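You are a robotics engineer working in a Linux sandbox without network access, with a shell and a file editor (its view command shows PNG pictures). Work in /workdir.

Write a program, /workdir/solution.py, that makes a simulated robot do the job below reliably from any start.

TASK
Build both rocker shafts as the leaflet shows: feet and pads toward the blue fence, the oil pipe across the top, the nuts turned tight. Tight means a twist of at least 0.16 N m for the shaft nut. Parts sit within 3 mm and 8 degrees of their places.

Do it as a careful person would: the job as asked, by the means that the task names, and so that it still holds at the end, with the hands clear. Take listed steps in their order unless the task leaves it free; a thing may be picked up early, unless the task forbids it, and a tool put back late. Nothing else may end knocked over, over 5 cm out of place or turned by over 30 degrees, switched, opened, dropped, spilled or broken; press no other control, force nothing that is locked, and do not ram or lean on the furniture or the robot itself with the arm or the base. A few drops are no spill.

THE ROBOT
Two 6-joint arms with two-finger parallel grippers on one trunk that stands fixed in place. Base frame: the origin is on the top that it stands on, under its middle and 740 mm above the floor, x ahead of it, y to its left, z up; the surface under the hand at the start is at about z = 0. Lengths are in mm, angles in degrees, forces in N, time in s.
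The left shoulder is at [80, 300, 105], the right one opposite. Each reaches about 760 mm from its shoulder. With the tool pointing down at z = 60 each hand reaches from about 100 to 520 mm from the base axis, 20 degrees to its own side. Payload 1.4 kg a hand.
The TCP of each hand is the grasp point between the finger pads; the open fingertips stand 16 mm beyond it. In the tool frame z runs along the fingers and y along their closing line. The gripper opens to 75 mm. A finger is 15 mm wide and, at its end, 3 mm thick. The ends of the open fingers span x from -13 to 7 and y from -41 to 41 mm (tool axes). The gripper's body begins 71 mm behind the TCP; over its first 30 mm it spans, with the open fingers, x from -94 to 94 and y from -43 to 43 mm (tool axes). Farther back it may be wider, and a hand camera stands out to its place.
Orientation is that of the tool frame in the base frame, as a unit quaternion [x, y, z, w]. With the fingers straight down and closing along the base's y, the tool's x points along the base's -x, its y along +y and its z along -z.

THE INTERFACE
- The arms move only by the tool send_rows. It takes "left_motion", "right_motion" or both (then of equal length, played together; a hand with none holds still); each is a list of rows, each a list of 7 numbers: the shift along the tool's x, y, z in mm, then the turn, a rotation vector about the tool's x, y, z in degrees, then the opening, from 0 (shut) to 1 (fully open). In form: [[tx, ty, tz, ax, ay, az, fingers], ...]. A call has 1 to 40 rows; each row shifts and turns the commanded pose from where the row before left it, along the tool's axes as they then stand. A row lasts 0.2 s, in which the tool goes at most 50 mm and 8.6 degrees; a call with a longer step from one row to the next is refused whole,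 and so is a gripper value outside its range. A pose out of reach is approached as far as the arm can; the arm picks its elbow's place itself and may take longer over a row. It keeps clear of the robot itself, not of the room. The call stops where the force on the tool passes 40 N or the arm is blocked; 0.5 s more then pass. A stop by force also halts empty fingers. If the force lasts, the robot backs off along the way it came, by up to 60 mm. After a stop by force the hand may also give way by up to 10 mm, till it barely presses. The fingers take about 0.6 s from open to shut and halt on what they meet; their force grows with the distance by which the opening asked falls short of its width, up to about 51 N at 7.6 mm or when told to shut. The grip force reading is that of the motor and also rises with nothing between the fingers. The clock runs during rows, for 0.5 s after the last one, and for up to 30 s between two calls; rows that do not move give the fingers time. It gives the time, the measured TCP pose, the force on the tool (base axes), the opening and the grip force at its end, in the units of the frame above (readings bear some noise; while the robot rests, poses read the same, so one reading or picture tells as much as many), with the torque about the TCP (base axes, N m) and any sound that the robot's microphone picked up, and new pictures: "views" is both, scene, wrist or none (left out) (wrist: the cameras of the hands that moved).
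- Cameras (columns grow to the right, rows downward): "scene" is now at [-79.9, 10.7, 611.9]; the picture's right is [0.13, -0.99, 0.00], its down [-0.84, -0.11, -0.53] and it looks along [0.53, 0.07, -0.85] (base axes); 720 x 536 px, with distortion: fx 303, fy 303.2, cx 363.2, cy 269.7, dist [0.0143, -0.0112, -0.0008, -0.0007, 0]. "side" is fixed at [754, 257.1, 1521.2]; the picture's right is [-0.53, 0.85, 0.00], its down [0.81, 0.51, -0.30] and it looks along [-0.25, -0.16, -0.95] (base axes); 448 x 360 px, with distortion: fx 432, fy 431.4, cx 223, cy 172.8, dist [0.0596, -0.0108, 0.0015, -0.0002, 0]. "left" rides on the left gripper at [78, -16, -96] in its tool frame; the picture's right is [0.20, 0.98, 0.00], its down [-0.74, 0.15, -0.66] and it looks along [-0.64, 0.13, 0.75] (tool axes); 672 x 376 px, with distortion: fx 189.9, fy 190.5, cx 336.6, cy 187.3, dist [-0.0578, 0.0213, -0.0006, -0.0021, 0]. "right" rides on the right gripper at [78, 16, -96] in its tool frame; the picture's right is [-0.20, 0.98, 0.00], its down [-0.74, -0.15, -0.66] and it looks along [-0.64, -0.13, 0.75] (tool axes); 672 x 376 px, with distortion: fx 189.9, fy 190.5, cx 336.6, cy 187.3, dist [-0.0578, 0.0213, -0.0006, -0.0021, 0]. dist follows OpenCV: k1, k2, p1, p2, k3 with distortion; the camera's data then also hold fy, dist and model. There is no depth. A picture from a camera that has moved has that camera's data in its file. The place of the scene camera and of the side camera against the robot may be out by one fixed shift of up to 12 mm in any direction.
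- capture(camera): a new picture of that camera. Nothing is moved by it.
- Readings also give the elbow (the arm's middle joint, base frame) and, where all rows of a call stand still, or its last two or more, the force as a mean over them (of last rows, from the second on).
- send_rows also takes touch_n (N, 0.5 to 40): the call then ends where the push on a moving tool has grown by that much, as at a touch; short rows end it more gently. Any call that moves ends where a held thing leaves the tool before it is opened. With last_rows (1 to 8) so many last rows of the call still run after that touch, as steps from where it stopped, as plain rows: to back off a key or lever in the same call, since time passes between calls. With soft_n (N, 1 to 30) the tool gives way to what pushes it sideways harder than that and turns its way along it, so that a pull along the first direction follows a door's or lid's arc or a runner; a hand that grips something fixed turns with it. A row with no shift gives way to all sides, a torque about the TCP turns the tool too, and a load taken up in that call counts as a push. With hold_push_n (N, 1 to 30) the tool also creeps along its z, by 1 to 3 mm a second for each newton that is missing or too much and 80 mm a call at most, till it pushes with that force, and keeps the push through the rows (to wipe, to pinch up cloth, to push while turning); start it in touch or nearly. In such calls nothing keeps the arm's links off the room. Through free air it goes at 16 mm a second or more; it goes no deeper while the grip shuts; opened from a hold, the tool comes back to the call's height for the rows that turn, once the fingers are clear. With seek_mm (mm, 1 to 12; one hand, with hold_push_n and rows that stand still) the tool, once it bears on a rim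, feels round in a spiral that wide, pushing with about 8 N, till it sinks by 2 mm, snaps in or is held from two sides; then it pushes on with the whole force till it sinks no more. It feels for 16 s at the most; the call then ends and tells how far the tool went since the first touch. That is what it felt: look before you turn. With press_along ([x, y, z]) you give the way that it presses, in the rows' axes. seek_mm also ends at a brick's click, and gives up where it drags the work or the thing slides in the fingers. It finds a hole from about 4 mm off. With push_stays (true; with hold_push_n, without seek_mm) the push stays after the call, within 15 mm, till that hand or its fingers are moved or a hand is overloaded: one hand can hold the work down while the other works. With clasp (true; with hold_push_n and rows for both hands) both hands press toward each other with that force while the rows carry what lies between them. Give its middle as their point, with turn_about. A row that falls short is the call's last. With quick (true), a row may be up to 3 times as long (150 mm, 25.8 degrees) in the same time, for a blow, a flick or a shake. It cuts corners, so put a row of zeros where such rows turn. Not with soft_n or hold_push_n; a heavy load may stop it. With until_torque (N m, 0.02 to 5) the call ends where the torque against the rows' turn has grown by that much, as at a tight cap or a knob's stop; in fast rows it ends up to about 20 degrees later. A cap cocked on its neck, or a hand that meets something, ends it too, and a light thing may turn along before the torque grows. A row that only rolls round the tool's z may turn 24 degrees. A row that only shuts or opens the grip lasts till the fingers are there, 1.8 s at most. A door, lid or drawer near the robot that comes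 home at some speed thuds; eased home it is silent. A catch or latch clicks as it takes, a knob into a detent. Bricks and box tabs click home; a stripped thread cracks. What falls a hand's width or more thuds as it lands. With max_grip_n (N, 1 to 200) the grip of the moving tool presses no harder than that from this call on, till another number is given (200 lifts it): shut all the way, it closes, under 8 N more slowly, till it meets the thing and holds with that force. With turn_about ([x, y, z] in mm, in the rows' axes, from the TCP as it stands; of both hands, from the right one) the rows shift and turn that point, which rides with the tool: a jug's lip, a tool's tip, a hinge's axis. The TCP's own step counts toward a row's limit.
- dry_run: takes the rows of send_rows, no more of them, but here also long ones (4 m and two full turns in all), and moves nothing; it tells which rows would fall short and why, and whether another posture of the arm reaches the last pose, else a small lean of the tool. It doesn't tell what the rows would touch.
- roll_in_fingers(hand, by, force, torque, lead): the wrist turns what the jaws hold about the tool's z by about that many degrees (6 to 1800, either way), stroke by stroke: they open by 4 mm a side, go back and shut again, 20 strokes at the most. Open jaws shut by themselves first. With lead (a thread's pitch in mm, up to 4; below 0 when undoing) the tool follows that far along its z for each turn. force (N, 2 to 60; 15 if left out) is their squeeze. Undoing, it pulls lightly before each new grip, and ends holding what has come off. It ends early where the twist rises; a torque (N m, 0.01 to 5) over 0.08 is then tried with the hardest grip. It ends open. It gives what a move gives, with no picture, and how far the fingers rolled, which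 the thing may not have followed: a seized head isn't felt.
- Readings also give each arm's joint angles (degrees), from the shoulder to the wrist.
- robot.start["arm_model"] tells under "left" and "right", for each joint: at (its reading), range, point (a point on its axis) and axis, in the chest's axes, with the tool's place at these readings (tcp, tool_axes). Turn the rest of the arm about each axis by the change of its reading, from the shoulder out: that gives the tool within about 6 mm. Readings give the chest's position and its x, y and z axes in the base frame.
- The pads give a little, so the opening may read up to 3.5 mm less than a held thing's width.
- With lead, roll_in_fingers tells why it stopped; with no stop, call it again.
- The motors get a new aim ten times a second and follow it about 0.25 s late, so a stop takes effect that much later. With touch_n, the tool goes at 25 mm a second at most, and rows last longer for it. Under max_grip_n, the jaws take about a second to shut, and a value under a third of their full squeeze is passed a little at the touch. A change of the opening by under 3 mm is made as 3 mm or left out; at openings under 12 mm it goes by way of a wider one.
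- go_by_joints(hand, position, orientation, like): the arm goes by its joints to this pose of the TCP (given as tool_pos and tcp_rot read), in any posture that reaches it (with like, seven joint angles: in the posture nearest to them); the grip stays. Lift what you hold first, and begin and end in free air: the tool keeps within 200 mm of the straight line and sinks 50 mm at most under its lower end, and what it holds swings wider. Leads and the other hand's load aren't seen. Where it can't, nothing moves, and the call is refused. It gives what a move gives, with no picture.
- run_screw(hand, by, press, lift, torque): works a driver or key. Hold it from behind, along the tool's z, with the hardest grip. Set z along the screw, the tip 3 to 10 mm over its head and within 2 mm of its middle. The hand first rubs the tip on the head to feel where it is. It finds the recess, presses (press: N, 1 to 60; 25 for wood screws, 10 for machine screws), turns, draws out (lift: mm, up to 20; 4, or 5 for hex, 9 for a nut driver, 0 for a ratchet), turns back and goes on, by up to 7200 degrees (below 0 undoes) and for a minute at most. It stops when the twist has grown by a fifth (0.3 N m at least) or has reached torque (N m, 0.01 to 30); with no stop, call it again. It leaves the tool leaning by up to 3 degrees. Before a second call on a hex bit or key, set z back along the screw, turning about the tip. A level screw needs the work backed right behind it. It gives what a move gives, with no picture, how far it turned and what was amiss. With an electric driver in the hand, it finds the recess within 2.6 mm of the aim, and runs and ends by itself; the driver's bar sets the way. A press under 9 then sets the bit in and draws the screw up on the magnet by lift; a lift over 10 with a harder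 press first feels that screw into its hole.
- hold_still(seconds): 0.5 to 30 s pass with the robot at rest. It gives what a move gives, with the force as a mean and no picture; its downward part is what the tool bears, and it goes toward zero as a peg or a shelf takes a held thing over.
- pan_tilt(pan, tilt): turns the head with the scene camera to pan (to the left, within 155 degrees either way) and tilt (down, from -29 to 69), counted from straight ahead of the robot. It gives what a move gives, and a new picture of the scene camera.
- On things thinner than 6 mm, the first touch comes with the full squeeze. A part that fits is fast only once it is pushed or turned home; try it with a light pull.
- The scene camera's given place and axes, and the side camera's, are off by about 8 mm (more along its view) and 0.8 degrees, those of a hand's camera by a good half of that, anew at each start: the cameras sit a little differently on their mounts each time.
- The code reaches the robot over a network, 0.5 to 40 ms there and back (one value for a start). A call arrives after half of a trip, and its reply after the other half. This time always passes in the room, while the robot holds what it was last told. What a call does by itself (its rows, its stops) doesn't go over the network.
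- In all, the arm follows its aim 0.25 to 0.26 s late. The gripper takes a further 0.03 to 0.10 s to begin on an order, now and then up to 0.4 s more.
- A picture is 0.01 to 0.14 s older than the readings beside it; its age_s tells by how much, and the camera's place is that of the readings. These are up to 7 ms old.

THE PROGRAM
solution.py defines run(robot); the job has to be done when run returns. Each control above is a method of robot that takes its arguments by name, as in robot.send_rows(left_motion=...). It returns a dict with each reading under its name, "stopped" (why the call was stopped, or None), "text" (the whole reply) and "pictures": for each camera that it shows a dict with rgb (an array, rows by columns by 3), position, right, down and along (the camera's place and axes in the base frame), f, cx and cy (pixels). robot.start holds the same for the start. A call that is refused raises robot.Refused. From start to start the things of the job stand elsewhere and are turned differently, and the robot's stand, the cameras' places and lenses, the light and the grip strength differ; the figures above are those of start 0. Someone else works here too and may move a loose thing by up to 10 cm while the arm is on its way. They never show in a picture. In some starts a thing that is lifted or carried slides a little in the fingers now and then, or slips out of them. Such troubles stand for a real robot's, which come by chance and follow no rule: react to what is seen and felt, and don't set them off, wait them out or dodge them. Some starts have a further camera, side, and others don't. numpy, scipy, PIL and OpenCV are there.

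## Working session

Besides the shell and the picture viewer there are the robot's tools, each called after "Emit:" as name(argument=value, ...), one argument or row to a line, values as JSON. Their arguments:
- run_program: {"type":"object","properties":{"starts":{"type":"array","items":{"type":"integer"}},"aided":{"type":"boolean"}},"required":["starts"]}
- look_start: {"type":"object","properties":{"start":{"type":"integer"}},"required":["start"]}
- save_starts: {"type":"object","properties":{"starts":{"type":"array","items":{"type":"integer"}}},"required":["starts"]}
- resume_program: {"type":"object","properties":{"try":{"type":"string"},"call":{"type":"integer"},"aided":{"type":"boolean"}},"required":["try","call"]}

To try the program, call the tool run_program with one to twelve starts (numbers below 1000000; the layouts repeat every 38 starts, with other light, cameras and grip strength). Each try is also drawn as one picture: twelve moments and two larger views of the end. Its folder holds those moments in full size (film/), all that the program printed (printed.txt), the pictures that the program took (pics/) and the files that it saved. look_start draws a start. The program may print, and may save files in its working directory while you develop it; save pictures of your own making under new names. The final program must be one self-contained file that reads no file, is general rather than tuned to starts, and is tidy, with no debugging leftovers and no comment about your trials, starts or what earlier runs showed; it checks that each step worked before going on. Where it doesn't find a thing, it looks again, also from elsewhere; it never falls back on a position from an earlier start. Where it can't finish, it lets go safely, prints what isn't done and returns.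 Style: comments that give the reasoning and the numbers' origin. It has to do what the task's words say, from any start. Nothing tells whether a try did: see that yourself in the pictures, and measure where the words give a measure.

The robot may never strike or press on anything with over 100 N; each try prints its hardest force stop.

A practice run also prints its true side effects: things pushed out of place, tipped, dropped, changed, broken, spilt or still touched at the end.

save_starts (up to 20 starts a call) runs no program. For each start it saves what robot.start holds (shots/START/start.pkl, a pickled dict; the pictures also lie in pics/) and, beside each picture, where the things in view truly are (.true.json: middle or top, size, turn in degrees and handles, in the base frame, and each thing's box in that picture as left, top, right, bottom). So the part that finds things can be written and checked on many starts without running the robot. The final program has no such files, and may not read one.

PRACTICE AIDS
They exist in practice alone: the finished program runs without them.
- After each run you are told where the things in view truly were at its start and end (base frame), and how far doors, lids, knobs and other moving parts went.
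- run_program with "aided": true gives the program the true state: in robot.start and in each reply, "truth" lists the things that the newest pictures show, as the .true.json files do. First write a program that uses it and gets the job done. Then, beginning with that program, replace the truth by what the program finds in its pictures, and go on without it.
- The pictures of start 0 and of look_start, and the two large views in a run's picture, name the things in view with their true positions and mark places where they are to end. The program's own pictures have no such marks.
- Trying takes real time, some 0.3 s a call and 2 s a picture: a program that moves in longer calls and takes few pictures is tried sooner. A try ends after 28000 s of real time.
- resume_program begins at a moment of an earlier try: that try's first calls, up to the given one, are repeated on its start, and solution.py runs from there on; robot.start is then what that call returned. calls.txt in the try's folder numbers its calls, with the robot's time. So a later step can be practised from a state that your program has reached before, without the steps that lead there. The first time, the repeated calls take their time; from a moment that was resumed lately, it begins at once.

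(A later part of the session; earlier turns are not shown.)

```bash
cd /workdir; cat src/a_geometry.py src/b_shapes.py src/c_parts.py
```

```text
from collections import Counter
from itertools import product

import cv2
import numpy as np
from scipy.sparse.csgraph import dijkstra
from scipy.spatial.transform import Rotation

# ----------------------------------------------------------------------------
# Geometry. Poses are 4 x 4 matrices; lengths are in mm and angles in degrees.
# ----------------------------------------------------------------------------
inv = np.linalg.inv
norm = np.linalg.norm


def pose(rot=None, at=(0, 0, 0)):
    rot = np.eye(3) if rot is None else np.asarray(rot)
    at = np.asarray(at, float)
    out = np.zeros(np.broadcast_shapes(rot.shape[:-2], at.shape[:-1]) + (4, 4))
    out[..., :3, :3], out[..., :3, 3], out[..., 3, 3] = rot, at, 1
    return out


def turn(axis, angle):
    """Rotation(s) about the axis 0, 1 or 2."""
    a = np.radians(angle)
    i, j = (axis + 1) % 3, (axis + 2) % 3
    out = np.zeros(np.shape(a) + (3, 3))
    out[..., axis, axis] = 1
    out[..., i, i] = out[..., j, j] = np.cos(a)
    out[..., j, i], out[..., i, j] = np.sin(a), -np.sin(a)
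    return out


def flat(x, y, z=0.0, yaw=0.0):
    """The pose of something that lies level."""
    return pose(turn(2, yaw), np.stack(np.broadcast_arrays(x, y, z), -1))


def nudge(v):
    """The pose of a shift v[:3] and a rotation vector v[3:]."""
    v = np.asarray(v, float)
    return pose(Rotation.from_rotvec(v[..., 3:], degrees=True).as_matrix(), v[..., :3])


def rotvec(rot):
    return Rotation.from_matrix(rot).as_rotvec(degrees=True)


def six(frame):
    """The inverse of nudge."""
    return np.concatenate([frame[..., :3, 3], rotvec(frame[..., :3, :3])], -1)


def place(frame, points):
    """Points of a frame (or of a stack of frames) in the frame above it."""
    return points @ np.swapaxes(frame[..., :3, :3], -1, -2) + frame[..., None, :3, 3]


def shifted(frame, by):
    out = frame.copy()
    out[..., :3, 3] += by
    return out


def yaw_of(frame):
    return np.degrees(np.arctan2(frame[..., 1, 0] - frame[..., 0, 1],
                                 frame[..., 0, 0] + frame[..., 1, 1]))


def lean_of(frame):
    return np.degrees(np.arccos(np.clip(frame[..., 2, 2], -1, 1)))


def wrap(angle, period=360.0):
    return (angle + period / 2) % period - period / 2


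def attitude(heading, pitch):
    """Fingers down, then swung toward the heading by pitch: the closing line stays level."""
    return turn(2, heading) @ turn(1, 180.0 - np.asarray(pitch))


def between(a, b, steps):
    """Poses on the straight way from a (left out) to b."""
    t = np.arange(1, steps + 1)[:, None] / steps
    swing = Rotation.from_rotvec(t * rotvec(a[:3, :3].T @ b[:3, :3]), degrees=True)
    return pose(a[:3, :3] @ swing.as_matrix(), a[:3, 3] + t * (b[:3, 3] - a[:3, 3]))


# ----------------------------------------------------------------------------
# The arm's kinematics, with the lengths that robot.start["arm_model"] gives.
# Joints: base yaw, shoulder, elbow, wrist pitch, wrist yaw, roll; the same signs for both arms.
# ----------------------------------------------------------------------------
SIDE = {"left": 1, "right": -1}
OTHER = {"left": "right", "right": "left"}
BASE = {hand: np.array([60.0, 300.0 * side, 0.0]) for hand, side in SIDE.items()}
SHOULDER = (20.0, 105.0)            # out from the base axis, and up
UPPER_ARM, FOREARM, WRIST = 264.0, 252.2, 74.0
FOREARM_CRANK = 13.76               # the forearm's line against the elbow's reading
TCP_FROM_WRIST = np.array([43.95, 0.0, 166.3])   # the fingers stand off the roll axis
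JOINT_LOW = np.array([-148.0, -88, 2, -88, -88, -118])
JOINT_HIGH = np.array([148.0, 118, 175, 88, 88, 118])


def links(hand, q):
    """The shoulder, elbow and wrist points and the tool's pose for joint angles q[..., 6]."""
    q = np.asarray(q, float)
    yaw = turn(2, q[..., 0])

    def along(angle, length):
        return (yaw @ turn(1, angle))[..., 2] * length

    shoulder = BASE[hand] + yaw @ np.array([SHOULDER[0], 0, SHOULDER[1]])
    elbow = shoulder + along(q[..., 1], UPPER_ARM)
    wrist = elbow + along(q[..., 1] + q[..., 2] - FOREARM_CRANK, FOREARM)
    pitch = q[..., 1:4].sum(-1)
    pivot = wrist + along(pitch, WRIST)
    rot = yaw @ turn(1, pitch) @ turn(0, q[..., 4]) @ turn(2, q[..., 5])
    return shoulder, elbow, wrist, pivot, pose(rot, pivot + rot @ TCP_FROM_WRIST)


def forward(hand, q):
    return links(hand, q)[-1]


def inverse(hand, tool):
    """Joint angles for tool poses; out of reach the elbow comes out stretched."""
    rot = tool[..., :3, :3]
    pivot = tool[..., :3, 3] - rot @ TCP_FROM_WRIST - BASE[hand]
    yaw = np.degrees(np.arctan2(pivot[..., 1], pivot[..., 0]))
    local = turn(2, -yaw) @ rot
    pitch = np.degrees(np.arctan2(local[..., 0, 2], local[..., 2, 2])) % 360
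    side = -np.degrees(np.arcsin(np.clip(local[..., 1, 2], -1, 1)))
    roll = np.degrees(np.arctan2(local[..., 1, 0], local[..., 1, 1]))
    radius = np.hypot(pivot[..., 0], pivot[..., 1])
    out = radius - SHOULDER[0] - WRIST * np.sin(np.radians(pitch))
    up = pivot[..., 2] - SHOULDER[1] - WRIST * np.cos(np.radians(pitch))
    cosine = (out ** 2 + up ** 2 - UPPER_ARM ** 2 - FOREARM ** 2) / (2 * UPPER_ARM * FOREARM)
    bend = np.arccos(np.clip(cosine, -1, 1))
    lean = np.degrees(np.arctan2(out, up)
                      - np.arctan2(FOREARM * np.sin(bend), UPPER_ARM + FOREARM * np.cos(bend)))
    elbow = np.degrees(bend) + FOREARM_CRANK
    return np.stack([yaw, lean, elbow, pitch - lean - elbow, side, roll], -1)


def leeway(q):
    """How many degrees the joints keep from the nearest limit."""
    angles = np.radians([q[..., 1], q[..., 1] + q[..., 2] - FOREARM_CRANK, q[..., 1:4].sum(-1)])
    radius = SHOULDER[0] + np.tensordot([UPPER_ARM, FOREARM, WRIST], np.sin(angles), 1)
    # A stretched elbow and a wrist over the base axis are singular, so they count as limits.
    return np.minimum(np.minimum(q - JOINT_LOW, JOINT_HIGH - q).min(-1),
                      np.minimum(q[..., 2] - FOREARM_CRANK - 12, (radius - 50) / 4))


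def gravity_levers(hand, q):
    """What gravity does at each joint, from rough link weights (in kg m)."""
    q = np.asarray(q, float)
    shoulder, elbow, wrist, pivot, tool = links(hand, q)
    yaw = turn(2, q[..., 0])
    across = yaw[..., 1]
    grip = pivot + tool[..., :3, :3] @ np.array([5.0, 0, 70])
    masses = [(1.4, (shoulder + elbow) / 2), (1.0, (elbow + wrist) / 2), (0.4, wrist),
              (0.4, pivot), (0.7, grip)]
    joints = [(shoulder, across, 0), (elbow, across, 1), (wrist, across, 3),
              (pivot, (yaw @ turn(1, q[..., 1:4].sum(-1)))[..., 0], 4), (pivot, tool[..., :3, 2], 4)]
    out = [sum(m * (np.cross(at - point, [0, 0, -1]) * axis).sum(-1) for m, at in masses[first:])
           for point, axis, first in joints]
    return np.stack([0 * out[0]] + out, -1) / 1000


# Roughly how many mm the fingertips travel for a degree of each joint.
JOINT_TRAVEL = np.array([7.0, 8, 7, 4.5, 3.2, 1.5])


class Chain:
    """Where an arm truly is for given joint readings: a Kalman filter fed by its own camera.

    The state is the base's error (6), the joints' offsets (6), their give under gravity (6), a
    shift of the tool (3) and a local rest (6) that fades as the arm moves on. The spreads are
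    those of fits to many views of the fixture; the wrist's offsets are by far the largest.
    """
    SPREAD = np.array([12, 12, 6, 0.6, 0.6, 2, 0.1, 0.3, 0.3, 3, 2, 4, 0.01, 0.2, 0.2, 2, 2, 2,
                       2, 1, 4, 0.6, 0.6, 0.6, 0.15, 0.15, 0.15])
    GIVE = np.array([0, 0.35, 0.2, 3, 4, 0])     # degrees per kg m
    LOCAL = slice(21, 27)

    def __init__(self, hand):
        self.hand = hand
        self.state, self.covariance = np.zeros(len(self.SPREAD)), np.diag(self.SPREAD ** 2)

    def parts(self, q, state):
        """The base's correction, the joints' errors and the tool's correction."""
        base = pose(at=BASE[self.hand]) @ nudge(state[..., :6]) @ pose(at=-BASE[self.hand])
        errors = state[..., 6:12] + (self.GIVE + state[..., 12:18]) * gravity_levers(self.hand, q)
        return base, errors, pose(at=state[..., 18:21]) @ nudge(state[..., self.LOCAL])

    def links(self, q):
        """The links in the arm's own frame, and that frame."""
        base, errors, tip = self.parts(q, self.state)
        *points, tool = links(self.hand, q + errors)
        return (*points, tool @ tip, base)

    def tool(self, q, state=None):
        base, errors, tip = self.parts(q, self.state if state is None else state)
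        return base @ forward(self.hand, q + errors) @ tip

    def solve(self, tool):
        """The joint readings that bring the tool to these poses."""
        base, _, tip = self.parts(np.zeros(6), self.state)
        true = inverse(self.hand, inv(base) @ tool @ inv(tip))
        return true - self.parts(true - self.state[6:12], self.state)[1]

    def slopes(self, q):
        return six(inv(self.tool(q)) @ self.tool(q, self.state + 0.01 * np.eye(len(self.state)))).T / 0.01

    def doubt(self, q):
        """The covariance of the tool's pose, as a nudge."""
        slopes = self.slopes(q)
        return slopes @ self.covariance @ slopes.T

    def learn(self, q, found, covariance):
        """Take in a picture's verdict: the tool's nudge and the covariance that is left of doubt."""
        doubt = self.doubt(q)
        gain = self.covariance @ self.slopes(q).T @ inv(doubt)
        self.state = self.state + gain @ found
        self.covariance = self.covariance - gain @ (doubt - covariance) @ gain.T

    def moved(self, distance):
        keep = np.ones(len(self.state))
        keep[self.LOCAL] = np.exp(-distance / 200)
        self.state = self.state * keep
        self.covariance = (self.covariance * np.outer(keep, keep)
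                           + np.diag((1 - keep ** 2) * self.SPREAD ** 2))


# ----------------------------------------------------------------------------
# Shapes: the edges that a camera can see of a thing, and the solids that hide edges.
# ----------------------------------------------------------------------------
def circle(x, y, radius, count=16):
    a = np.arange(count) * 2 * np.pi / count
    return np.c_[x + radius * np.cos(a), y + radius * np.sin(a)]


class Shape:
    """Edge points with their tangents. Where radii isn't 0 the point is on a round bar's axis."""

    def __init__(self):
        self.points, self.tangents, self.radii = np.zeros((0, 3)), np.zeros((0, 3)), np.zeros(0)
        self.solids = []

    def add(self, points, tangents, radius=0.0):
        self.points = np.vstack([self.points, points])
        self.tangents = np.vstack([self.tangents, np.broadcast_to(tangents, np.shape(points))])
        self.radii = np.r_[self.radii, np.broadcast_to(radius, len(points))]

    def line(self, a, b, count, radius=0.0):
        a, b = np.array(a, float), np.array(b, float)
        self.add(a + (np.arange(count)[:, None] + 0.5) / count * (b - a), (b - a) / norm(b - a), radius)

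    def arc(self, x, y, z, radius, count, start=0, end=360):
        a = np.radians(start + (np.arange(count) + 0.5) / count * (end - start))
        self.add(np.c_[x + radius * np.cos(a), y + radius * np.sin(a), z + 0 * a],
                 np.c_[-np.sin(a), np.cos(a), 0 * a])

    def rod(self, a, b, radius, count):
        """A round bar: its two outlines depend on where it is seen from."""
        for signed in {radius, -radius}:
            self.line(a, b, count, signed)

    def prism(self, outline, low, high):
        """An upright convex solid (outline counter-clockwise), kept as half spaces."""
        q = np.array(outline, float)
        side = np.roll(q, -1, 0) - q
        n = np.c_[side[:, 1], -side[:, 0]] / norm(side, axis=1)[:, None]
        self.solids.append(np.vstack([np.c_[n, 0 * n[:, 0], (n * q).sum(1)],
                                      [0, 0, 1, high], [0, 0, -1, -low]]))

    def box(self, x0, x1, y0, y1, z0, z1, bevel, counts, foot=False):
        """A box. Of edges rounded by a bevel only the outline shows."""
        def corners(inset):
            return [(x0 + inset, y0 + inset), (x1 - inset, y0 + inset),
                    (x1 - inset, y1 - inset), (x0 + inset, y1 - inset)]

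        self.prism(corners(0.2 * bevel), z0 + 0.2 * bevel, z1 - 0.2 * bevel)
        ends = corners(bevel)
        for i, (a, b) in enumerate(zip(ends, ends[1:] + ends[:1])):
            for z in (z1 - bevel, z0 + bevel)[:1 + foot]:
                self.rod((*a, z), (*b, z), bevel, counts[i % 2])
            self.rod((*a, z0 + bevel), (*a, z1 - bevel), bevel, counts[2])

    def edges(self, eye):
        toward = eye - self.points
        toward -= self.tangents * (toward * self.tangents).sum(1, keepdims=True)
        far = norm(toward, axis=1, keepdims=True) + 1e-9
        radii = self.radii[:, None]
        near = np.minimum(np.abs(radii) / far, 1.0)
        return self.points + (np.abs(radii) * near * toward + radii * np.sqrt(1 - near ** 2)
                              * np.cross(self.tangents, toward)) / far, self.tangents

    def hides(self, eye, points, shrink=0.4):
        """Which of the points lie behind one of the solids."""
        hidden = np.zeros(len(points), bool)
        for planes in self.solids:
            room = planes[:, 3] - shrink - planes[:, :3] @ eye
            rate = (points - eye) @ planes[:, :3].T
            t = room / np.where(np.abs(rate) < 1e-9, 1e-9, rate)
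            enter = np.where(rate <= -1e-9, t, -np.inf).max(1)
            leave = np.where(rate > -1e-9, t, np.inf).min(1)
            hidden |= (enter < leave) & (enter < 1) & (leave > 0)
        return hidden


def in_sight(eye, points, blockers, shrink=0.4):
    """Which points none of the blockers, (shape, pose) pairs, hides."""
    shown = np.ones(len(points), bool)
    for shape, frame in blockers:
        back = inv(frame)
        shown &= ~shape.hides(place(back, eye[None])[0], place(back, points), shrink)
    return shown


# The fixture, measured from hand camera pictures. Its origin is on the bench midway between the
# shafts; x runs along the fence from the IN shaft to the EX shaft, y toward the fence.
SHAFT_X = (-65.0, 65.0)
PLATE = (-135.1, 124.9, -44.4, 75.2, 2.1, 11.7)     # x0, x1, y0, y1, z0, z1; between its bevels
FENCE = (-129.8, 115.7, 30.1, 38.9, 12.0, 151.1)
BLOCK = (-24.2, 24.2, -22.8, 24.5, 12.0, 34.1)      # under each shaft
SEAT_Z, SHOULDER_Z, STUD_TOP = 40.0, 146.0, 176.1
SHAFT_RADIUS, STUD_RADIUS = 9.8, 5.37


def fixture_shape(stacks=(SEAT_Z, SEAT_Z)):
    """stacks: how high the two shafts are covered by parts."""
    shape = Shape()
    shape.box(*PLATE, 0, (24, 12, 1), foot=True)
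    shape.box(*FENCE, 4.2, (24, 1, 14))
    shape.line((FENCE[0] + 3, FENCE[2], 14.2), (FENCE[1] - 3, FENCE[2], 14.2), 16)
    for x in (-122.0, 112.0):                       # the washers of the front bolts
        shape.arc(x, -32.1, 15.4, 8.25, 12)
    for x, stack in zip(SHAFT_X, stacks):
        shape.box(x + BLOCK[0], x + BLOCK[1], *BLOCK[2:], 0, (5, 5, 2))
        shape.arc(x, 0, 36.8, 15, 12)               # the foot of the boss that the parts sit on
        shape.prism(circle(x, 0, SHAFT_RADIUS), BLOCK[5], SHOULDER_Z)
        shape.prism(circle(x, 0, STUD_RADIUS), SHOULDER_Z, STUD_TOP)
        if stack < SHOULDER_Z - 12:
            shape.rod((x, 0, stack + 5), (x, 0, SHOULDER_Z - 3), SHAFT_RADIUS,
                      int((SHOULDER_Z - stack) / 6))
            shape.arc(x, 0, SHOULDER_Z, 9.45, 12)
        if stack < STUD_TOP - 12:
            shape.rod((x, 0, max(stack, SHOULDER_Z) + 4), (x, 0, STUD_TOP - 3), STUD_RADIUS, 8)
            shape.arc(x, 0, STUD_TOP, 5.05, 8)
    return shape


# A finger's outline in the tool frame, measured from the hand cameras: at each z its thickness
# (on the flat face toward the camera, at x = 5.7) and the x of its curved back.
FINGER_Z = np.array([16.0, 8, 0, -10, -25, -40])
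FINGER_THICK = np.array([3.0, 4.44, 5.88, 7.52, 13.53, 19.78])
FINGER_BACK = np.array([-2.0, -12.19, -20.21, -28.7, -41.73, -54.52])
FINGER_FACE = 5.7


def finger_outline(side, gap):
    outer = np.c_[FINGER_FACE + 0 * FINGER_Z, side * (gap / 2 + FINGER_THICK), FINGER_Z]
    inner = np.c_[FINGER_BACK, side * (gap / 2 + 0.051 * (16 - FINGER_Z)), FINGER_Z]
    return outer, inner


def finger_shape(gap):
    shape = Shape()
    for side in (-1, 1):
        outer, inner = finger_outline(side, gap)
        shape.line((FINGER_FACE, side * gap / 2, 16), outer[0], 3)
        for i in range(5):
            shape.line(outer[i], outer[i + 1], 4)
            if i:
                shape.line(inner[i], inner[i + 1], 4)
    return shape


# ----------------------------------------------------------------------------
# The parts, measured from hand camera pictures. A part's origin is the middle of its bore's lower
# end (the pipe's: midway between its eyes), and in its place it has the fixture's axes.
# ----------------------------------------------------------------------------
class Hold:
    """A way to hold a part; tool is the tool's pose in the part's frame."""

    def __init__(self, x, y, toe, heading, off, pitch, width):
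        heading = heading + off
        self.pitch, self.width, self.toe, self.middle = pitch, width, toe, np.array([x, y, toe + 6, 1])
        self.awkward = 0.1 * abs(off)
        rot = attitude(heading, pitch)
        # The fingers' lowest corner lies so far behind (x, y) that the pads are centred on it.
        corner = np.array([x, y, toe]) - (8 - 0.22 * pitch) * turn(2, heading)[:, 0]
        self.tool = pose(rot, corner - rot @ (FINGER_FACE, 0, FINGER_Z[0]))

    def at(self, frames):
        """The tool's poses for a part that lies at frames; the fingertips stay over the bench."""
        tools = frames @ self.tool
        tools[..., 2, 3] += np.maximum(0, -self.toe - frames[..., 2, 3])
        return tools


class Kind:
    """period: the turn after which it looks the same (0 for round parts).

    discs (x, y, radius, top) cover it from above. A grip is (x, y, heading, play, width): the
    fingers close across the heading, which may be off by play before they touch the part elsewhere.
    toe is the fingertips' height over the part's underside.
    """

    def __init__(self, name, height, period, toe, discs, grips):
        self.name, self.height, self.period = name, height, period
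        self.middle = max(height / 2, toe + 5)
        self.turns = np.arange(0, 360, period or 15)
        self.holds = [Hold(x, y, toe, heading, off, pitch, width) for x, y, heading, play, width in grips
                      for off in np.unique(np.linspace(-play, play, 5)) for pitch in range(5, 50, 5)]
        self.discs, self.shape = np.array(discs, float), Shape()
        self.bores, self.face = [], np.zeros((0, 3))    # face: points on its top, to read its colour at
        self.balls = np.array([(x + u, y + v, z, 4.0) for x, y, radius, top in self.discs
                               for u, v in circle(0, 0, radius - 4, 8 if radius > 9 else 1 + 3 * (radius > 5))
                               for z in {min(4, top / 2), max(top - 4, top / 2)}])

    def blocks(self, frame):
        return [post(*place(frame, np.array([[x, y, 0]]))[0, :2], radius, frame[2, 3] + top)
                for x, y, radius, top in self.discs]

    def ring(self, x, outer, bore, low, high, arcs=((0, 360),)):
        for start, end in arcs:
            self.shape.arc(x, 0, high, outer, (end - start) // 15, start, end)
            self.shape.arc(x, 0, low, outer, (end - start) // 24, start, end)
        self.shape.arc(x, 0, high, bore, 16)
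        self.shape.rod((x, 0, low), (x, 0, high), outer + 0.25, int((high - low) / 4) + 1)
        self.shape.prism(circle(x, 0, outer, 24), low, high)
        self.bores.append((x, bore))
        self.face = np.vstack([self.face, np.c_[circle(x, 0, 0.4 * bore + 0.6 * outer), np.full(16, high)]])

    def wall(self, a, b, low, high, count):
        self.shape.line((*a, high), (*b, high), count)
        self.shape.line((*a, low), (*b, low), (count + 1) // 2)


def make_round(name, outer, height, toe):
    kind = Kind(name, height, 0, toe, [(0, 0, outer, height)], [(0, 0, 0, 0, 2 * outer)])
    kind.ring(0, outer - 0.15, 10.3, 0.3, height - 0.3)
    return kind


def make_pedestal():
    kind = Kind("pedestal", 22, 360, 5,
                [(0, 0, 17, 22), (-9, 20, 9, 22), (9, 20, 9, 22), (0, 20, 9, 22),
                 (-19, 25.4, 4, 22), (19, 25.4, 4, 22)],
                [(0, 0, 90, 10, 34), (0, 0, 270, 12, 34), (0, 6, 0, 0, 46.4), (0, 6, 180, 0, 46.4)])
    kind.ring(0, 16.75, 10.45, 0.2, 21.9, ((135, 405),))
    kind.shape.prism([(-22.9, 21.7), (22.9, 21.7), (22.9, 29.4), (-22.9, 29.4)], 0, 21.9)
    kind.shape.prism([(-12.9, 12), (12.9, 12), (17.1, 21.7), (-17.1, 21.7)], 0, 21.9)
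    kind.wall((-22.9, 29.4), (22.9, 29.4), 0, 21.9, 12)
    for s in (-1, 1):
        outline = [(s * 12.9, 12), (s * 17.1, 21.7), (s * 22.9, 21.7), (s * 22.9, 29.4)]
        for a, b in zip(outline, outline[1:]):
            kind.wall(a, b, 0, 21.9, 2)
        for corner in outline[2:]:
            kind.shape.line((*corner, 0), (*corner, 21.9), 3)
    return kind


def make_rocker(name, length):
    pad = 8 - length
    kind = Kind(name, 16, 360, 3.5,
                [(0, 0, 17, 16), (-22, 0, 9.5, 15), (-34, 0, 8, 15), (pad, 5.5, 9.5, 15), (22, 0, 9, 15),
                 (36, 0, 8, 16), (36, -12, 7, 15), (36, 15, 5, 13)],
                [(0, 0, 0, 25, 34), (0, 0, 180, 25, 34)])
    kind.ring(0, 16.7, 10.3, 0.3, 15.7, ((42, 138), (222, 318)))
    shape = kind.shape
    shape.prism([(-length, -3.6), (-12, -10.5), (-12, 10.5), (-length, 3.6)], 1.5, 14.2)
    shape.prism([(12, -10.7), (29, -6.8), (29, 6.8), (12, 10.7)], 1.5, 14.2)
    shape.prism(circle(pad, 6.2, 7.9), 1.5, 14.2)
    shape.prism([(29, -7), (43, -7), (43, 7), (29, 7)], 1.5, 14.2)
    kind.face = np.array([(x, y, 14.2) for x in np.linspace(pad, 26, 12) for y in (-2, 2) if abs(x) > 17])
    kind.wall((-length, -3.6), (-13, -10.4), 1.5, 14.2, 12)
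    kind.wall((-13, 10.4), (pad + 9, 6.2), 1.5, 14.2, 8)
    kind.wall((-length, -3.6), (-length, 6.2), 1.5, 14.2, 2)
    shape.arc(pad, 6.2, 14.2, 7.9, 8, 0, 180)
    shape.line((-length, -3.6, 1.5), (-length, -3.6, 14.2), 3)
    for s in (-1, 1):
        kind.wall((13, s * 10.5), (26, s * 7.4), 1.5, 14.2, 4)
    shape.rod((36, -5, 8), (36, 6, 8), 6.8, 3)      # the adjuster's boss, and its screw
    shape.rod((36, 8, 8), (36, 17, 8), 3.9, 3)
    for y in (-18, 20.3):
        shape.line((34, y, 8), (38, y, 8), 2)
    return kind


def make_pipe():
    kind = Kind("pipe", 8, 180, 10,
                [(s * x, 0, r, top) for s in (-1, 1) for x, r, top in (
                    (65, 14, 8), (47, 5, 8), (38, 5, 9), (29, 5, 17), (20, 5, 24), (12, 5, 24), (4, 5, 24))],
                [(0, 0, 0, 0, 8)])
    kind.shape.rod((-19, 0, 19.5), (19, 0, 19.5), 4, 10)
    for s in (-1, 1):
        kind.ring(s * 65, 13.6, 6.65, 0.3, 7.7)
        kind.shape.prism([(s * 44 + u, v) for u, v in ((-9, -3), (9, -3), (9, 3), (-9, 3))], 1, 6)
        kind.shape.rod((s * 50, 0, 4), (s * 37, 0, 4), 4, 3)
        kind.shape.rod((s * 33, 0, 6.2), (s * 23, 0, 17.3), 4, 3)
    return kind


def make_nut():
    kind = Kind("nut", 15, 60, 4, [(0, 0, 11.5, 15)], [(0, 0, 0, 0, 19)])
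    corners = circle(0, 0, 10.9, 6)
    kind.shape.prism(corners, 0, 15)
    kind.bores, kind.face = [(0, 5.55)], np.c_[circle(0, 0, 7.8), np.full(16, 15)]
    kind.shape.arc(0, 0, 15, 5.55, 12)
    kind.shape.arc(0, 0, 0.6, 11.2, 14)             # the flange
    for a, b in zip(corners, np.roll(corners, 1, 0)):
        kind.shape.line((*a, 15), (*b, 15), 4)
        kind.shape.line((*a, 2), (*a, 15), 2)
    return kind


PEDESTAL, PIPE, NUT = make_pedestal(), make_pipe(), make_nut()
INLET, EXHAUST = make_rocker("inlet rocker", 59.6), make_rocker("exhaust rocker", 51.6)
WASHER, SLEEVE = make_round("washer", 16, 4, -5), make_round("sleeve", 14, 24, 6)
KINDS = (PEDESTAL, INLET, EXHAUST, WASHER, SLEEVE, PIPE, NUT)
RACK_Z = 12.0       # the washers lie on the ridges of a rack
```

```bash
cd /workdir; cat src/d_vision.py src/e_room.py
```

```text
# ----------------------------------------------------------------------------
# Pictures, and the fitting of shapes to their edges.
# ----------------------------------------------------------------------------
class View:
    """A picture. frame is the camera's pose as read; mask marks where the robot is in the way."""

    def __init__(self, picture):
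        self.rgb = np.ascontiguousarray(picture["rgb"])
        self.focal = np.array([picture["f"], picture.get("fy", picture["f"])], float)
        self.centre = np.array([picture["cx"], picture["cy"]]) - 0.5   # from the first pixel's middle
        self.dist = np.array(picture.get("dist", np.zeros(5)), float)
        u, _, v = np.linalg.svd(np.array([picture[k] for k in ("right", "down", "along")]).T)
        self.frame = pose(u @ v, picture["position"])
        self.mask = np.ones(self.rgb.shape[:2], np.uint8)
        self.mask[2:-2, 2:-2] = 0
        # Logarithms make edges independent of the light's strength and colour. The channels are
        # brightness, red against green and blue against green; 25 damps the grain in the dark.
        log = np.log(cv2.GaussianBlur(self.rgb.astype(np.float32), (0, 0), 0.6) + 25)
        self.tones = np.dstack([log.mean(2), 2 * (log[..., 0] - log[..., 1]),
                                1.5 * (log[..., 2] - log[..., 1])])
        self.slants = {}

    def pixels(self, points):
        """Where points of the camera's frame are in the picture."""
        depth = np.maximum(points[..., 2], 1e-3)
        x, y = points[..., 0] / depth, points[..., 1] / depth
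        r = np.minimum(x * x + y * y, 6.0)
        k1, k2, p1, p2, k3 = self.dist
        gain = 1 + r * (k1 + r * (k2 + r * k3))
        bent = np.stack([x * gain + 2 * p1 * x * y + p2 * (r + 2 * x * x),
                         y * gain + p1 * (r + 2 * y * y) + 2 * p2 * x * y], -1)
        return np.clip(bent * self.focal + self.centre, -9000, 9000)

    def project(self, points):
        return self.pixels(place(inv(self.frame), points.reshape(-1, 3))).reshape(
            points.shape[:-1] + (2,))

    def on_level(self, pixels, z):
        """Where the rays through these pixels meet the height z."""
        matrix = np.array([[self.focal[0], 0, self.centre[0]],
                           [0, self.focal[1], self.centre[1]], [0, 0, 1]])
        plane = cv2.undistortPoints(np.array(pixels, float).reshape(-1, 1, 2), matrix, self.dist)
        rays = np.c_[plane.reshape(-1, 2), np.ones(len(plane))] @ self.frame[:3, :3].T
        eye = self.frame[:3, 3]
        return eye + rays * (z - eye[2]) / np.minimum(rays[:, 2:], -1e-3)

    def shows(self, pixels):
        return sample(self.mask, pixels, cv2.INTER_NEAREST, 1) == 0

    def cover(self, points):
        """Mask the convex hull of points of the camera's frame."""
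        points = points[points[:, 2] > 0.3 * norm(points, axis=1)]
        if len(points) > 2:
            hull = cv2.convexHull(np.round(self.pixels(points)).astype(np.int32))
            cv2.fillConvexPoly(self.mask, hull, 1)

    def cover_blocks(self, blocks):
        """Mask things that stand on the bench."""
        for x, y, cos, sin, half_x, half_y, radius, top in blocks:
            rim = circle(0, 0, radius + 1.5, 12)
            rim = (rim + np.sign(rim + 1e-6) * (half_x, half_y)) @ [[cos, sin], [-sin, cos]] + (x, y)
            self.cover(place(inv(self.frame), np.vstack(
                [np.c_[rim, np.full(12, z)] for z in np.linspace(0, top, 2 + int(top / 40))])))

    def cover_balls(self, balls):
        corners = np.array(list(product((-0.7, 0.7), repeat=3)))
        for ball in balls:
            self.cover(place(inv(self.frame), ball[:3] + ball[3] * np.vstack([corners, np.eye(3), -np.eye(3)])))

    def cover_gripper(self, mount, gap):
        to_camera = inv(mount)
        for side in (-1, 1):
            outer, inner = finger_outline(side, gap)
            y = side * gap / 2
            rim = np.vstack([[(6, y + side * 28, -75), (6, y + side * 28, -52)], outer[::-1],
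                             [(FINGER_FACE, y, 16)], inner, [(-90, y, -68), (0, y, -75)]])
            rim = np.round(self.pixels(place(to_camera, rim))).astype(np.int32)
            cv2.fillPoly(self.mask, [rim], 1)
            cv2.polylines(self.mask, [rim], True, 1, 3)
        self.cover(place(to_camera, np.array(list(product(
            np.linspace(-94, 8, 8), np.linspace(-68, 68, 9), (-64, -95, -125))))))

    def slant(self, blur):
        """The edges' direction as a doubled angle, of length near 1 on any clear edge."""
        if blur not in self.slants:
            gx = cv2.Sobel(self.tones, -1, 1, 0, scale=1 / 8)
            gy = cv2.Sobel(self.tones, -1, 0, 1, scale=1 / 8)
            xx, yy, xy = (gx * gx).sum(2), (gy * gy).sum(2), (gx * gy).sum(2)
            field = np.dstack([xx - yy, 2 * xy]) / (xx + yy + 0.03 ** 2)[..., None]
            self.slants[blur] = cv2.GaussianBlur(field, (0, 0), blur)
        return self.slants[blur]

    def steps(self, pixels, normals, reach):
        """The three strongest edges along each normal: their offsets (px) and strengths."""
        s = np.arange(-reach - 1, reach + 1.01, 0.5)
        line = pixels[:, None] + s[:, None] * normals[:, None]
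        beside = (normals[:, ::-1] * [-1, 1])[:, None]
        profile = sum(sample(self.tones, line + k * beside) for k in (-1, 0, 1)) / 3
        rise = norm(profile[:, 2:] - profile[:, :-2], axis=2)
        a, b, c = rise[:, :-2], rise[:, 1:-1], rise[:, 2:]
        peaks = np.where((b > a) & (b >= c), b, 0)
        offsets = s[2:-2] + 0.5 * np.clip(0.5 * (a - c) / np.minimum(a - 2 * b + c, -1e-6), -0.5, 0.5)
        best = np.argsort(-peaks, 1)[:, :3]
        return np.take_along_axis(offsets, best, 1), np.take_along_axis(peaks, best, 1)


def sample(image, pixels, how=cv2.INTER_LINEAR, outside=0):
    """The image's values at pixels[..., 2]."""
    points = np.asarray(pixels, np.float32).reshape(-1, 2)
    rows = np.zeros((len(points) // 1024 + 1, 1024, 2), np.float32)   # remap wants a 2-D block
    rows.reshape(-1, 2)[:len(points)] = points
    values = cv2.remap(image, rows, None, how, borderValue=outside)
    return values.reshape((-1,) + image.shape[2:])[:len(points)].reshape(
        np.shape(pixels)[:-1] + image.shape[2:])


class Fit:
    """Fits a shape's pose in the camera's frame, frame_of(x), to the edges of a view.

    x has the prior mean 0 and the given covariance. blockers are (shape, pose) pairs, in the
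    shape's own frame, that may hide its edges.
    """

    def __init__(self, view, shape, frame_of, covariance, blockers=()):
        self.view, self.shape, self.frame_of, self.blockers = view, shape, frame_of, blockers
        self.prior = np.diag(np.square(covariance)) if np.ndim(covariance) == 1 else covariance
        self.x = np.zeros(len(self.prior))
        self.support, self.count, self.information = 0.0, 0, 0 * self.prior

    def visible(self, x):
        """The edge points in sight, their pixels and their normals in the picture."""
        frame = self.frame_of(x)
        eye = inv(frame)[:3, 3]
        points, tangents = self.shape.edges(eye)
        seen = place(frame, points)
        pixels = self.view.pixels(seen)
        keep = (seen[:, 2] > 15) & self.view.shows(pixels)
        points, tangents, pixels = points[keep], tangents[keep], pixels[keep]
        keep = ~self.shape.hides(eye, points) & in_sight(eye, points, self.blockers, -0.7)
        run = self.view.pixels(place(frame, points + 0.1 * tangents)) - pixels
        run /= norm(run, axis=1)[:, None] + 1e-12
        return points[keep], pixels[keep], (run[:, ::-1] * [-1, 1])[keep]

    def search(self, rounds=((4, 3000, 1.2), (2.5, 1500, 0.5), (1.5, 1000, 0.2))):
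        """Try poses drawn from the prior on blurred edges, ever closer round the best."""
        draw = np.random.default_rng(0)
        root = np.linalg.cholesky(self.prior)
        for blur, count, spread in rounds:
            points, _, normals = self.visible(self.x)
            if len(points) < 8:
                break
            points, normals = points[::len(points) // 150 + 1], normals[::len(points) // 150 + 1]
            doubled = np.c_[normals[:, 0] ** 2 - normals[:, 1] ** 2, 2 * normals.prod(1)]
            tries = self.x + spread * draw.normal(size=(count, len(self.x))) @ root.T
            tries[0] = self.x
            pixels = self.view.pixels(place(self.frame_of(tries), points))
            score = (sample(self.view.slant(blur), pixels) * doubled).sum(2).mean(1)
            self.x = tries[score.argmax()]
        return self

    def refine(self, widths=(3, 2.2, 1.6, 1.2, 0.9, 0.7, 0.6, 0.6)):
        """Gauss-Newton steps; each point is drawn to the edges within a shrinking width (px)."""
        pull = inv(self.prior)
        for width in widths:
            points, pixels, normals = self.visible(self.x)
            self.count = len(points)
            if self.count < 8:
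                self.support = 0.0
                break
            offsets, strengths = self.view.steps(pixels, normals, np.ceil(2.5 * width + 1))
            shares = np.minimum(strengths, 0.3) ** 2 * np.exp(-0.5 * (offsets / (1.5 * width)) ** 2)
            total = shares.sum(1)
            miss = (shares * offsets).sum(1) / (total + 1e-9)
            trust = total / (total + 0.008)
            moved = self.view.pixels(place(self.frame_of(self.x + 0.01 * np.eye(len(self.x))), points))
            slope = ((moved - pixels) * normals).sum(2).T / 0.01
            # Neighbouring points err alike, so each counts as if it were twice as far off.
            weights = trust / (2 * width) ** 2
            self.information = slope.T @ (slope * weights[:, None])
            self.x = self.x + np.linalg.solve(self.information + pull,
                                              slope.T @ (weights * miss) - pull @ self.x)
            self.support = trust.mean()
        return self

    def covariance(self):
        return inv(self.information + inv(self.prior))


def nominal_mount(hand):
    """The hand camera's pose in the tool frame, as the readings have it."""
    s = -SIDE[hand]
    u, _, v = np.linalg.svd([[-0.2026 * s, -0.7388, -0.6427], [0.9793, -0.1527 * s, -0.133 * s],
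                             [0, -0.6563, 0.7545]])
    return pose(u @ v, (78, 16.3 * s, -96.9))


def fit_mount(view, hand, gap):
    """Where the camera truly sits on the hand, from the outline of the open fingers."""
    nominal = nominal_mount(hand)
    fit = Fit(view, finger_shape(gap), lambda x: inv(nominal @ nudge(x)),
              [2.8, 2.8, 6, 0.25, 0.25, 0.25]).search().refine()
    return nominal @ nudge(fit.x), fit.support


def colour_classes(view):
    """Masks of the bench's green, the fence's blue and what is dark."""
    bright, red, blue = np.moveaxis(cv2.GaussianBlur(view.tones, (0, 0), 1.0), -1, 0)
    greenish = (red < -0.2) & (blue < 0.05)
    level = [np.median(c[greenish]) if greenish.any() else 0 for c in (bright, red, blue)]
    is_blue = (blue - level[2] > 0.25) & (red - level[1] < 0.1)
    is_green = (np.abs(red - level[1]) < 0.2) & (np.abs(blue - level[2]) < 0.15)
    is_dark = (bright < level[0] - 0.35) & (red - level[1] > 0.2)
    return is_green, is_blue, is_dark


def find_fixture(view):
    """From a head camera picture: how well the fixture's edges are met, its pose, and the camera's error."""
    green, blue, dark = colour_classes(view)
    count, labels, stats, middles = cv2.connectedComponentsWithStats(blue.astype(np.uint8))
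    # Probes: blue on the fence's face, dark on the plate before it, green round the plate.
    probes = [(blue, [(x, 31, z) for x in (-125, -110, -30, -10, 10, 30, 95, 111)
                      for z in (40, 70, 100, 125, 141)]),
              (dark, [(x, y, 10) for x in (-128, -105, -25, 0, 25, 105) for y in (-38, -15, 15)]),
              (green, [(x, -55, 0) for x in range(-130, 131, 26)]
               + [(x, y, 0) for x in (-148, 138) for y in (-40, -15, 10)]
               + [(x, 36, 165) for x in range(-120, 111, 30)])]
    best = (0.0, None)
    for k in np.argsort(-stats[1:, cv2.CC_STAT_AREA])[:4] + 1:
        near = view.on_level([middles[k]], 80)[0]
        if stats[k, cv2.CC_STAT_AREA] < 150 or norm(near[:2]) > 1000:
            continue
        x, y, yaw = [g.ravel() for g in np.meshgrid(
            np.arange(-100, 101, 8.0), np.arange(-100, 101, 8.0), np.arange(-180, 1, 5.0))]
        frames = flat(near[0] + x, near[1] + y, 0, yaw)
        score = sum(sample(cv2.GaussianBlur(mask.astype(np.float32), (0, 0), 1.5),
                           view.project(place(frames, np.array(points, float)))).mean(1)
                    for mask, points in probes)
        if score.max() > best[0]:
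            best = (score.max(), frames[score.argmax()])
    if best[0] < 1.5:
        return 0.0, None, None
    # Free: the fixture's x, y and yaw, and the camera's own error (8 mm, 0.8 degrees).
    fit = Fit(view, fixture_shape(), lambda x: inv(view.frame @ nudge(x[..., 3:])) @ best[1]
              @ flat(x[..., 0], x[..., 1], 0, x[..., 2]), [10, 10, 4, 5, 5, 9, 0.5, 0.5, 0.5])
    fit.search(((2, 3000, 0.7), (1.2, 2000, 0.3))).refine((1.5, 1.2, 1, 0.8, 0.7, 0.6, 0.6))
    return fit.support, best[1] @ flat(*fit.x[:2], 0, fit.x[2]), nudge(fit.x[3:])


# ----------------------------------------------------------------------------
# The room: what the arms must keep clear of, and ways through it.
# ----------------------------------------------------------------------------
def block(frame, x0, x1, y0, y1, top, radius=0.0):
    """Something that stands on the bench: a rectangle of the frame, widened by radius."""
    x, y, _ = place(frame, np.array([[(x0 + x1) / 2, (y0 + y1) / 2, 0]]))[0]
    yaw = np.radians(yaw_of(frame))
    return (x, y, np.cos(yaw), np.sin(yaw), (x1 - x0) / 2, (y1 - y0) / 2, radius, top)


def post(x, y, radius, top):
    return (x, y, 1.0, 0.0, 0.0, 0.0, radius, top)


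def block_gaps(blocks, balls):
    """The distance from the nearest block for each of balls[..., (x, y, z, radius)]."""
    x, y, z, size = (np.ascontiguousarray(balls[..., k], np.float32) for k in range(4))
    gaps = np.full(x.shape, 99.0, np.float32)
    if not x.size:
        return gaps
    low, high, lowest = [(v - size).min() for v in (x, y)], [(v + size).max() for v in (x, y)], (z - size).min()
    for bx, by, cos, sin, half_x, half_y, radius, top in np.array(blocks, np.float32):
        reach = half_x + half_y + radius + 40
        if lowest > top + 40 or not (low[0] - reach < bx < high[0] + reach
                                     and low[1] - reach < by < high[1] + reach):
            continue
        u = np.abs((x - bx) * cos + (y - by) * sin) - half_x
        v = np.abs((y - by) * cos - (x - bx) * sin) - half_y
        side = np.hypot(np.maximum(u, 0), np.maximum(v, 0)) + np.minimum(np.maximum(u, v), 0) - radius
        above = z - top
        gaps = np.minimum(gaps, np.hypot(np.maximum(side, 0), np.maximum(above, 0))
                          + np.minimum(np.maximum(side, above), 0) - size)
    return gaps


def finger_balls(gap):
    """Both fingers as small balls (x, y, z, radius) along their edges, in the tool frame."""
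    balls = []
    for z in (14.5, 8, 1, -7, -16, -25, -34, -43, -52, -62):
        thick = np.interp(-z, [*-FINGER_Z, 52], [*FINGER_THICK, 28]) - 1.5
        back = np.interp(-z, [*-FINGER_Z, 70], [*FINGER_BACK, -90]) + 1.5
        face = FINGER_FACE - 1
        section = [(face, thick), (back, 1.5 + 0.05 * (16 - z))]
        if z < 5:
            section += [(face, 1.5), ((face + back) / 2, 0.5 * thick + 2)]
        if z < -20:
            section += [(face, thick / 2), (0.75 * face + 0.25 * back, 0.75 * thick + 1),
                        (0.25 * face + 0.75 * back, 0.25 * thick + 3)]
        balls += [(x, side * (gap / 2 + y), z, 1.5) for x, y in section for side in (-1, 1)]
    return np.array(balls)


def body_balls(hand):
    """The gripper's body (x from -94 to 8, y within 43, from z = -71 back), camera and wrist."""
    camera = nominal_mount(hand)[:3, 3]
    balls = [(x, y, -84, 14) for x in (-80, -61, -43, -24, -6) for y in (-30, -10, 10, 30)]
    balls += [(x, y, -76, 10) for x in (-20, -2) for y in (-56, 56)]
    balls += [(-44.5, 0, z, r) for z, r in ((-122, 48), (-150, 38), (-175, 38))]
    balls += [(*camera, 21)] + [(x, camera[1] * x / 78, -108, 13) for x in (18, 38, 58)]
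    return np.array(balls, float)


def carried(frames, balls):
    """Balls of a frame (or of a stack of frames) in the frame above it."""
    at = place(frames, balls[..., :3])
    return np.concatenate([at, np.broadcast_to(balls[..., 3:], at.shape[:-1] + (1,))], -1)


def arm_balls(chain, q):
    """The gripper's body, then the links, in the arm's own frame."""
    shoulder, elbow, wrist, pivot, tool, _ = chain.links(q)
    # The motor of the wrist's yaw stands out along that joint's axis.
    motor = pivot + 80 / WRIST * np.cross(pivot - wrist, turn(2, q[:, 0])[..., 1])
    arm = [np.c_[a + t * (b - a), np.full(len(a), r)] for a, b, r, shares in (
        (shoulder, elbow, 45, (0.25, 0.5, 0.75, 1)), (elbow, wrist, 42, (0.25, 0.5, 0.75, 1)),
        (wrist, pivot, 38, (0.5, 1)), (pivot, motor, 36, (0.6, 1))) for t in shares]
    return np.concatenate([carried(tool, body_balls(chain.hand)), np.stack(arm, 1)], 1)


def segment_gaps(a, b, balls):
    """The distances of balls[n, m] from the segments a[n] to b[n]."""
    along, offset = (b - a)[:, None], balls[..., :3] - a[:, None]
    share = np.clip((offset * along).sum(-1) / (along ** 2).sum(-1), 0, 1)
    return norm(offset - share[..., None] * along, axis=-1) - balls[..., 3]


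MAST = [post(0, 0, 32, 700), post(0, 0, 48, 75)]
TRUNK = MAST + [post(*base[:2], 48, 140) for base in BASE.values()]


class Room:
    """Blocks on the bench. big(points) tells the level distance from the large things round it."""

    def __init__(self, blocks, big=None):
        self.blocks, self.big = list(blocks), big

    def gaps(self, balls, bench=True):
        gaps = block_gaps(self.blocks, balls)
        if self.big is not None:
            gaps = np.minimum(gaps, self.big(balls))
        return np.minimum(gaps, balls[..., 2] - balls[..., 3]) if bench else gaps

    def bulk(self, chain, q):
        """How far the gripper's body and the arm keep from the room and from the robot."""
        shoulder, elbow, *_, base = chain.links(q)
        every = arm_balls(chain, q)
        body = every[:, :len(body_balls(chain.hand))]
        other = post(*BASE[OTHER[chain.hand]][:2], 75, 450)     # it is parked, upright
        own = np.minimum(block_gaps([post(*BASE[chain.hand][:2], 48, 140)], body),
                         segment_gaps(shoulder, elbow, body) - 36)
        return np.minimum(np.minimum(self.gaps(carried(base, every)),
                                     block_gaps(MAST + [other], every)).min(1), own.min(1))

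    def tips(self, chain, tool, balls, bench=True):
        """How far the fingers, or what they hold, keep from the room and from the robot."""
        balls = carried(tool, balls)
        own = carried(inv(chain.links(np.zeros(6))[-1]), balls)
        return np.minimum(self.gaps(balls, bench), block_gaps(TRUNK, own)).min(-1)

    def clearance(self, chain, q, balls):
        return np.minimum(self.bulk(chain, q), self.tips(chain, chain.tool(q), balls))


def joint_line(a, b, step):
    steps = int(norm((b - a) * JOINT_TRAVEL) / step) + 1
    return a + (b - a) * np.arange(steps + 1)[:, None] / steps


def find_way(room, chain, start, goal, balls, margin=22.0):
    """Joint postures from start to goal with clear straight joint moves between them, or None.

    Near an end that is itself closer than the margin, the way need only open out from it.
    """
    ends = np.array([start, goal])
    end_gaps = room.clearance(chain, ends, balls)

    def clear(a, b):
        line = joint_line(a, b, 12)
        apart = norm((line[:, None] - ends) * JOINT_TRAVEL, axis=2)
        need = np.minimum((end_gaps - 1 + 0.12 * np.maximum(apart - 15, 0)).min(1), margin)
        return leeway(line).min() > min(0, leeway(ends).min() - 1) and all(
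            (room.clearance(chain, line[part], balls) >= need[part]).all()
            for part in (slice(1, None, 4), slice(None)))

    if clear(start, goal):
        return [start, goal]
    # Stops on the way: the ends raised and drawn in, and postures scattered round the direct line.
    draw = np.random.default_rng(0)
    stops = [q + (0, -back, back - lift - fold, fold, 0, 0) for q in (start, (start + goal) / 2, goal)
             for back in (0, 12, 28) for lift in (0, 10, 22, 38) for fold in (0, -15)]
    stops += [np.r_[q[0], bent, q[4:]] for q in np.linspace(start, goal, 6)
              for bent in ((-12, 85, 75), (5, 60, 70), (20, 45, 55))]
    stops += list(start + draw.random((160, 1)) * (goal - start) + (0, -12, -5, -5, 0, 0)
                  + draw.normal(size=(160, 6)) * (22, 20, 20, 18, 15, 25))
    stops = np.clip(stops, JOINT_LOW + (3, 45, 28, 3, 3, 3), JOINT_HIGH - 3)
    stops = stops[(room.clearance(chain, stops, balls) > margin + 4) & (leeway(stops) > 2)]
    nodes = np.vstack([ends, stops])
    lengths = norm((nodes[:, None] - nodes) * JOINT_TRAVEL, axis=2)
    lengths = 20 + lengths + lengths ** 2 / 300     # short legs are the likelier to be clear
    checked = set()
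    for _ in range(1500):   # the shortest way so far is checked, and blocked legs are struck out
        total, before = dijkstra(lengths, indices=0, return_predecessors=True)
        if not np.isfinite(total[1]):
            break
        way = [1]
        while way[-1]:
            way.append(before[way[-1]])
        blocked = [leg for leg in zip(way, way[1:]) if leg not in checked and not clear(*nodes[list(leg)])]
        checked.update(zip(way, way[1:]))
        for leg in blocked:
            lengths[leg] = lengths[leg[::-1]] = np.inf
        if not blocked:
            stops, way = list(nodes[way]), [start]
            while len(stops) > 1:   # stops that aren't needed are left out
                k = next((k for k in range(len(stops) - 2) if clear(way[-1], stops[k])), len(stops) - 2)
                way.append(stops[k])
                stops = stops[:k + 1]
            return way
    return None


def fixture_blocks(fixture):
    """The plate, the fence with the ribs behind it (as steps) and the blocks under the shafts."""
    x0, x1, y0, y1, _, top = FENCE
    return ([block(fixture, *PLATE[:4], 16), block(fixture, x0, x1, y0, y1, top)]
            + [block(fixture, x0, x1, y0, y, z) for y, z in ((46, 125), (57, 92), (68, 58))]
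            + [block(fixture, x + BLOCK[0], x + BLOCK[1], *BLOCK[2:4], SEAT_Z) for x in SHAFT_X])


def shaft_blocks(fixture, x):
    return [block(fixture, x, x, 0, 0, SHOULDER_Z, SHAFT_RADIUS),
            block(fixture, x, x, 0, 0, STUD_TOP, STUD_RADIUS + 1)]
```

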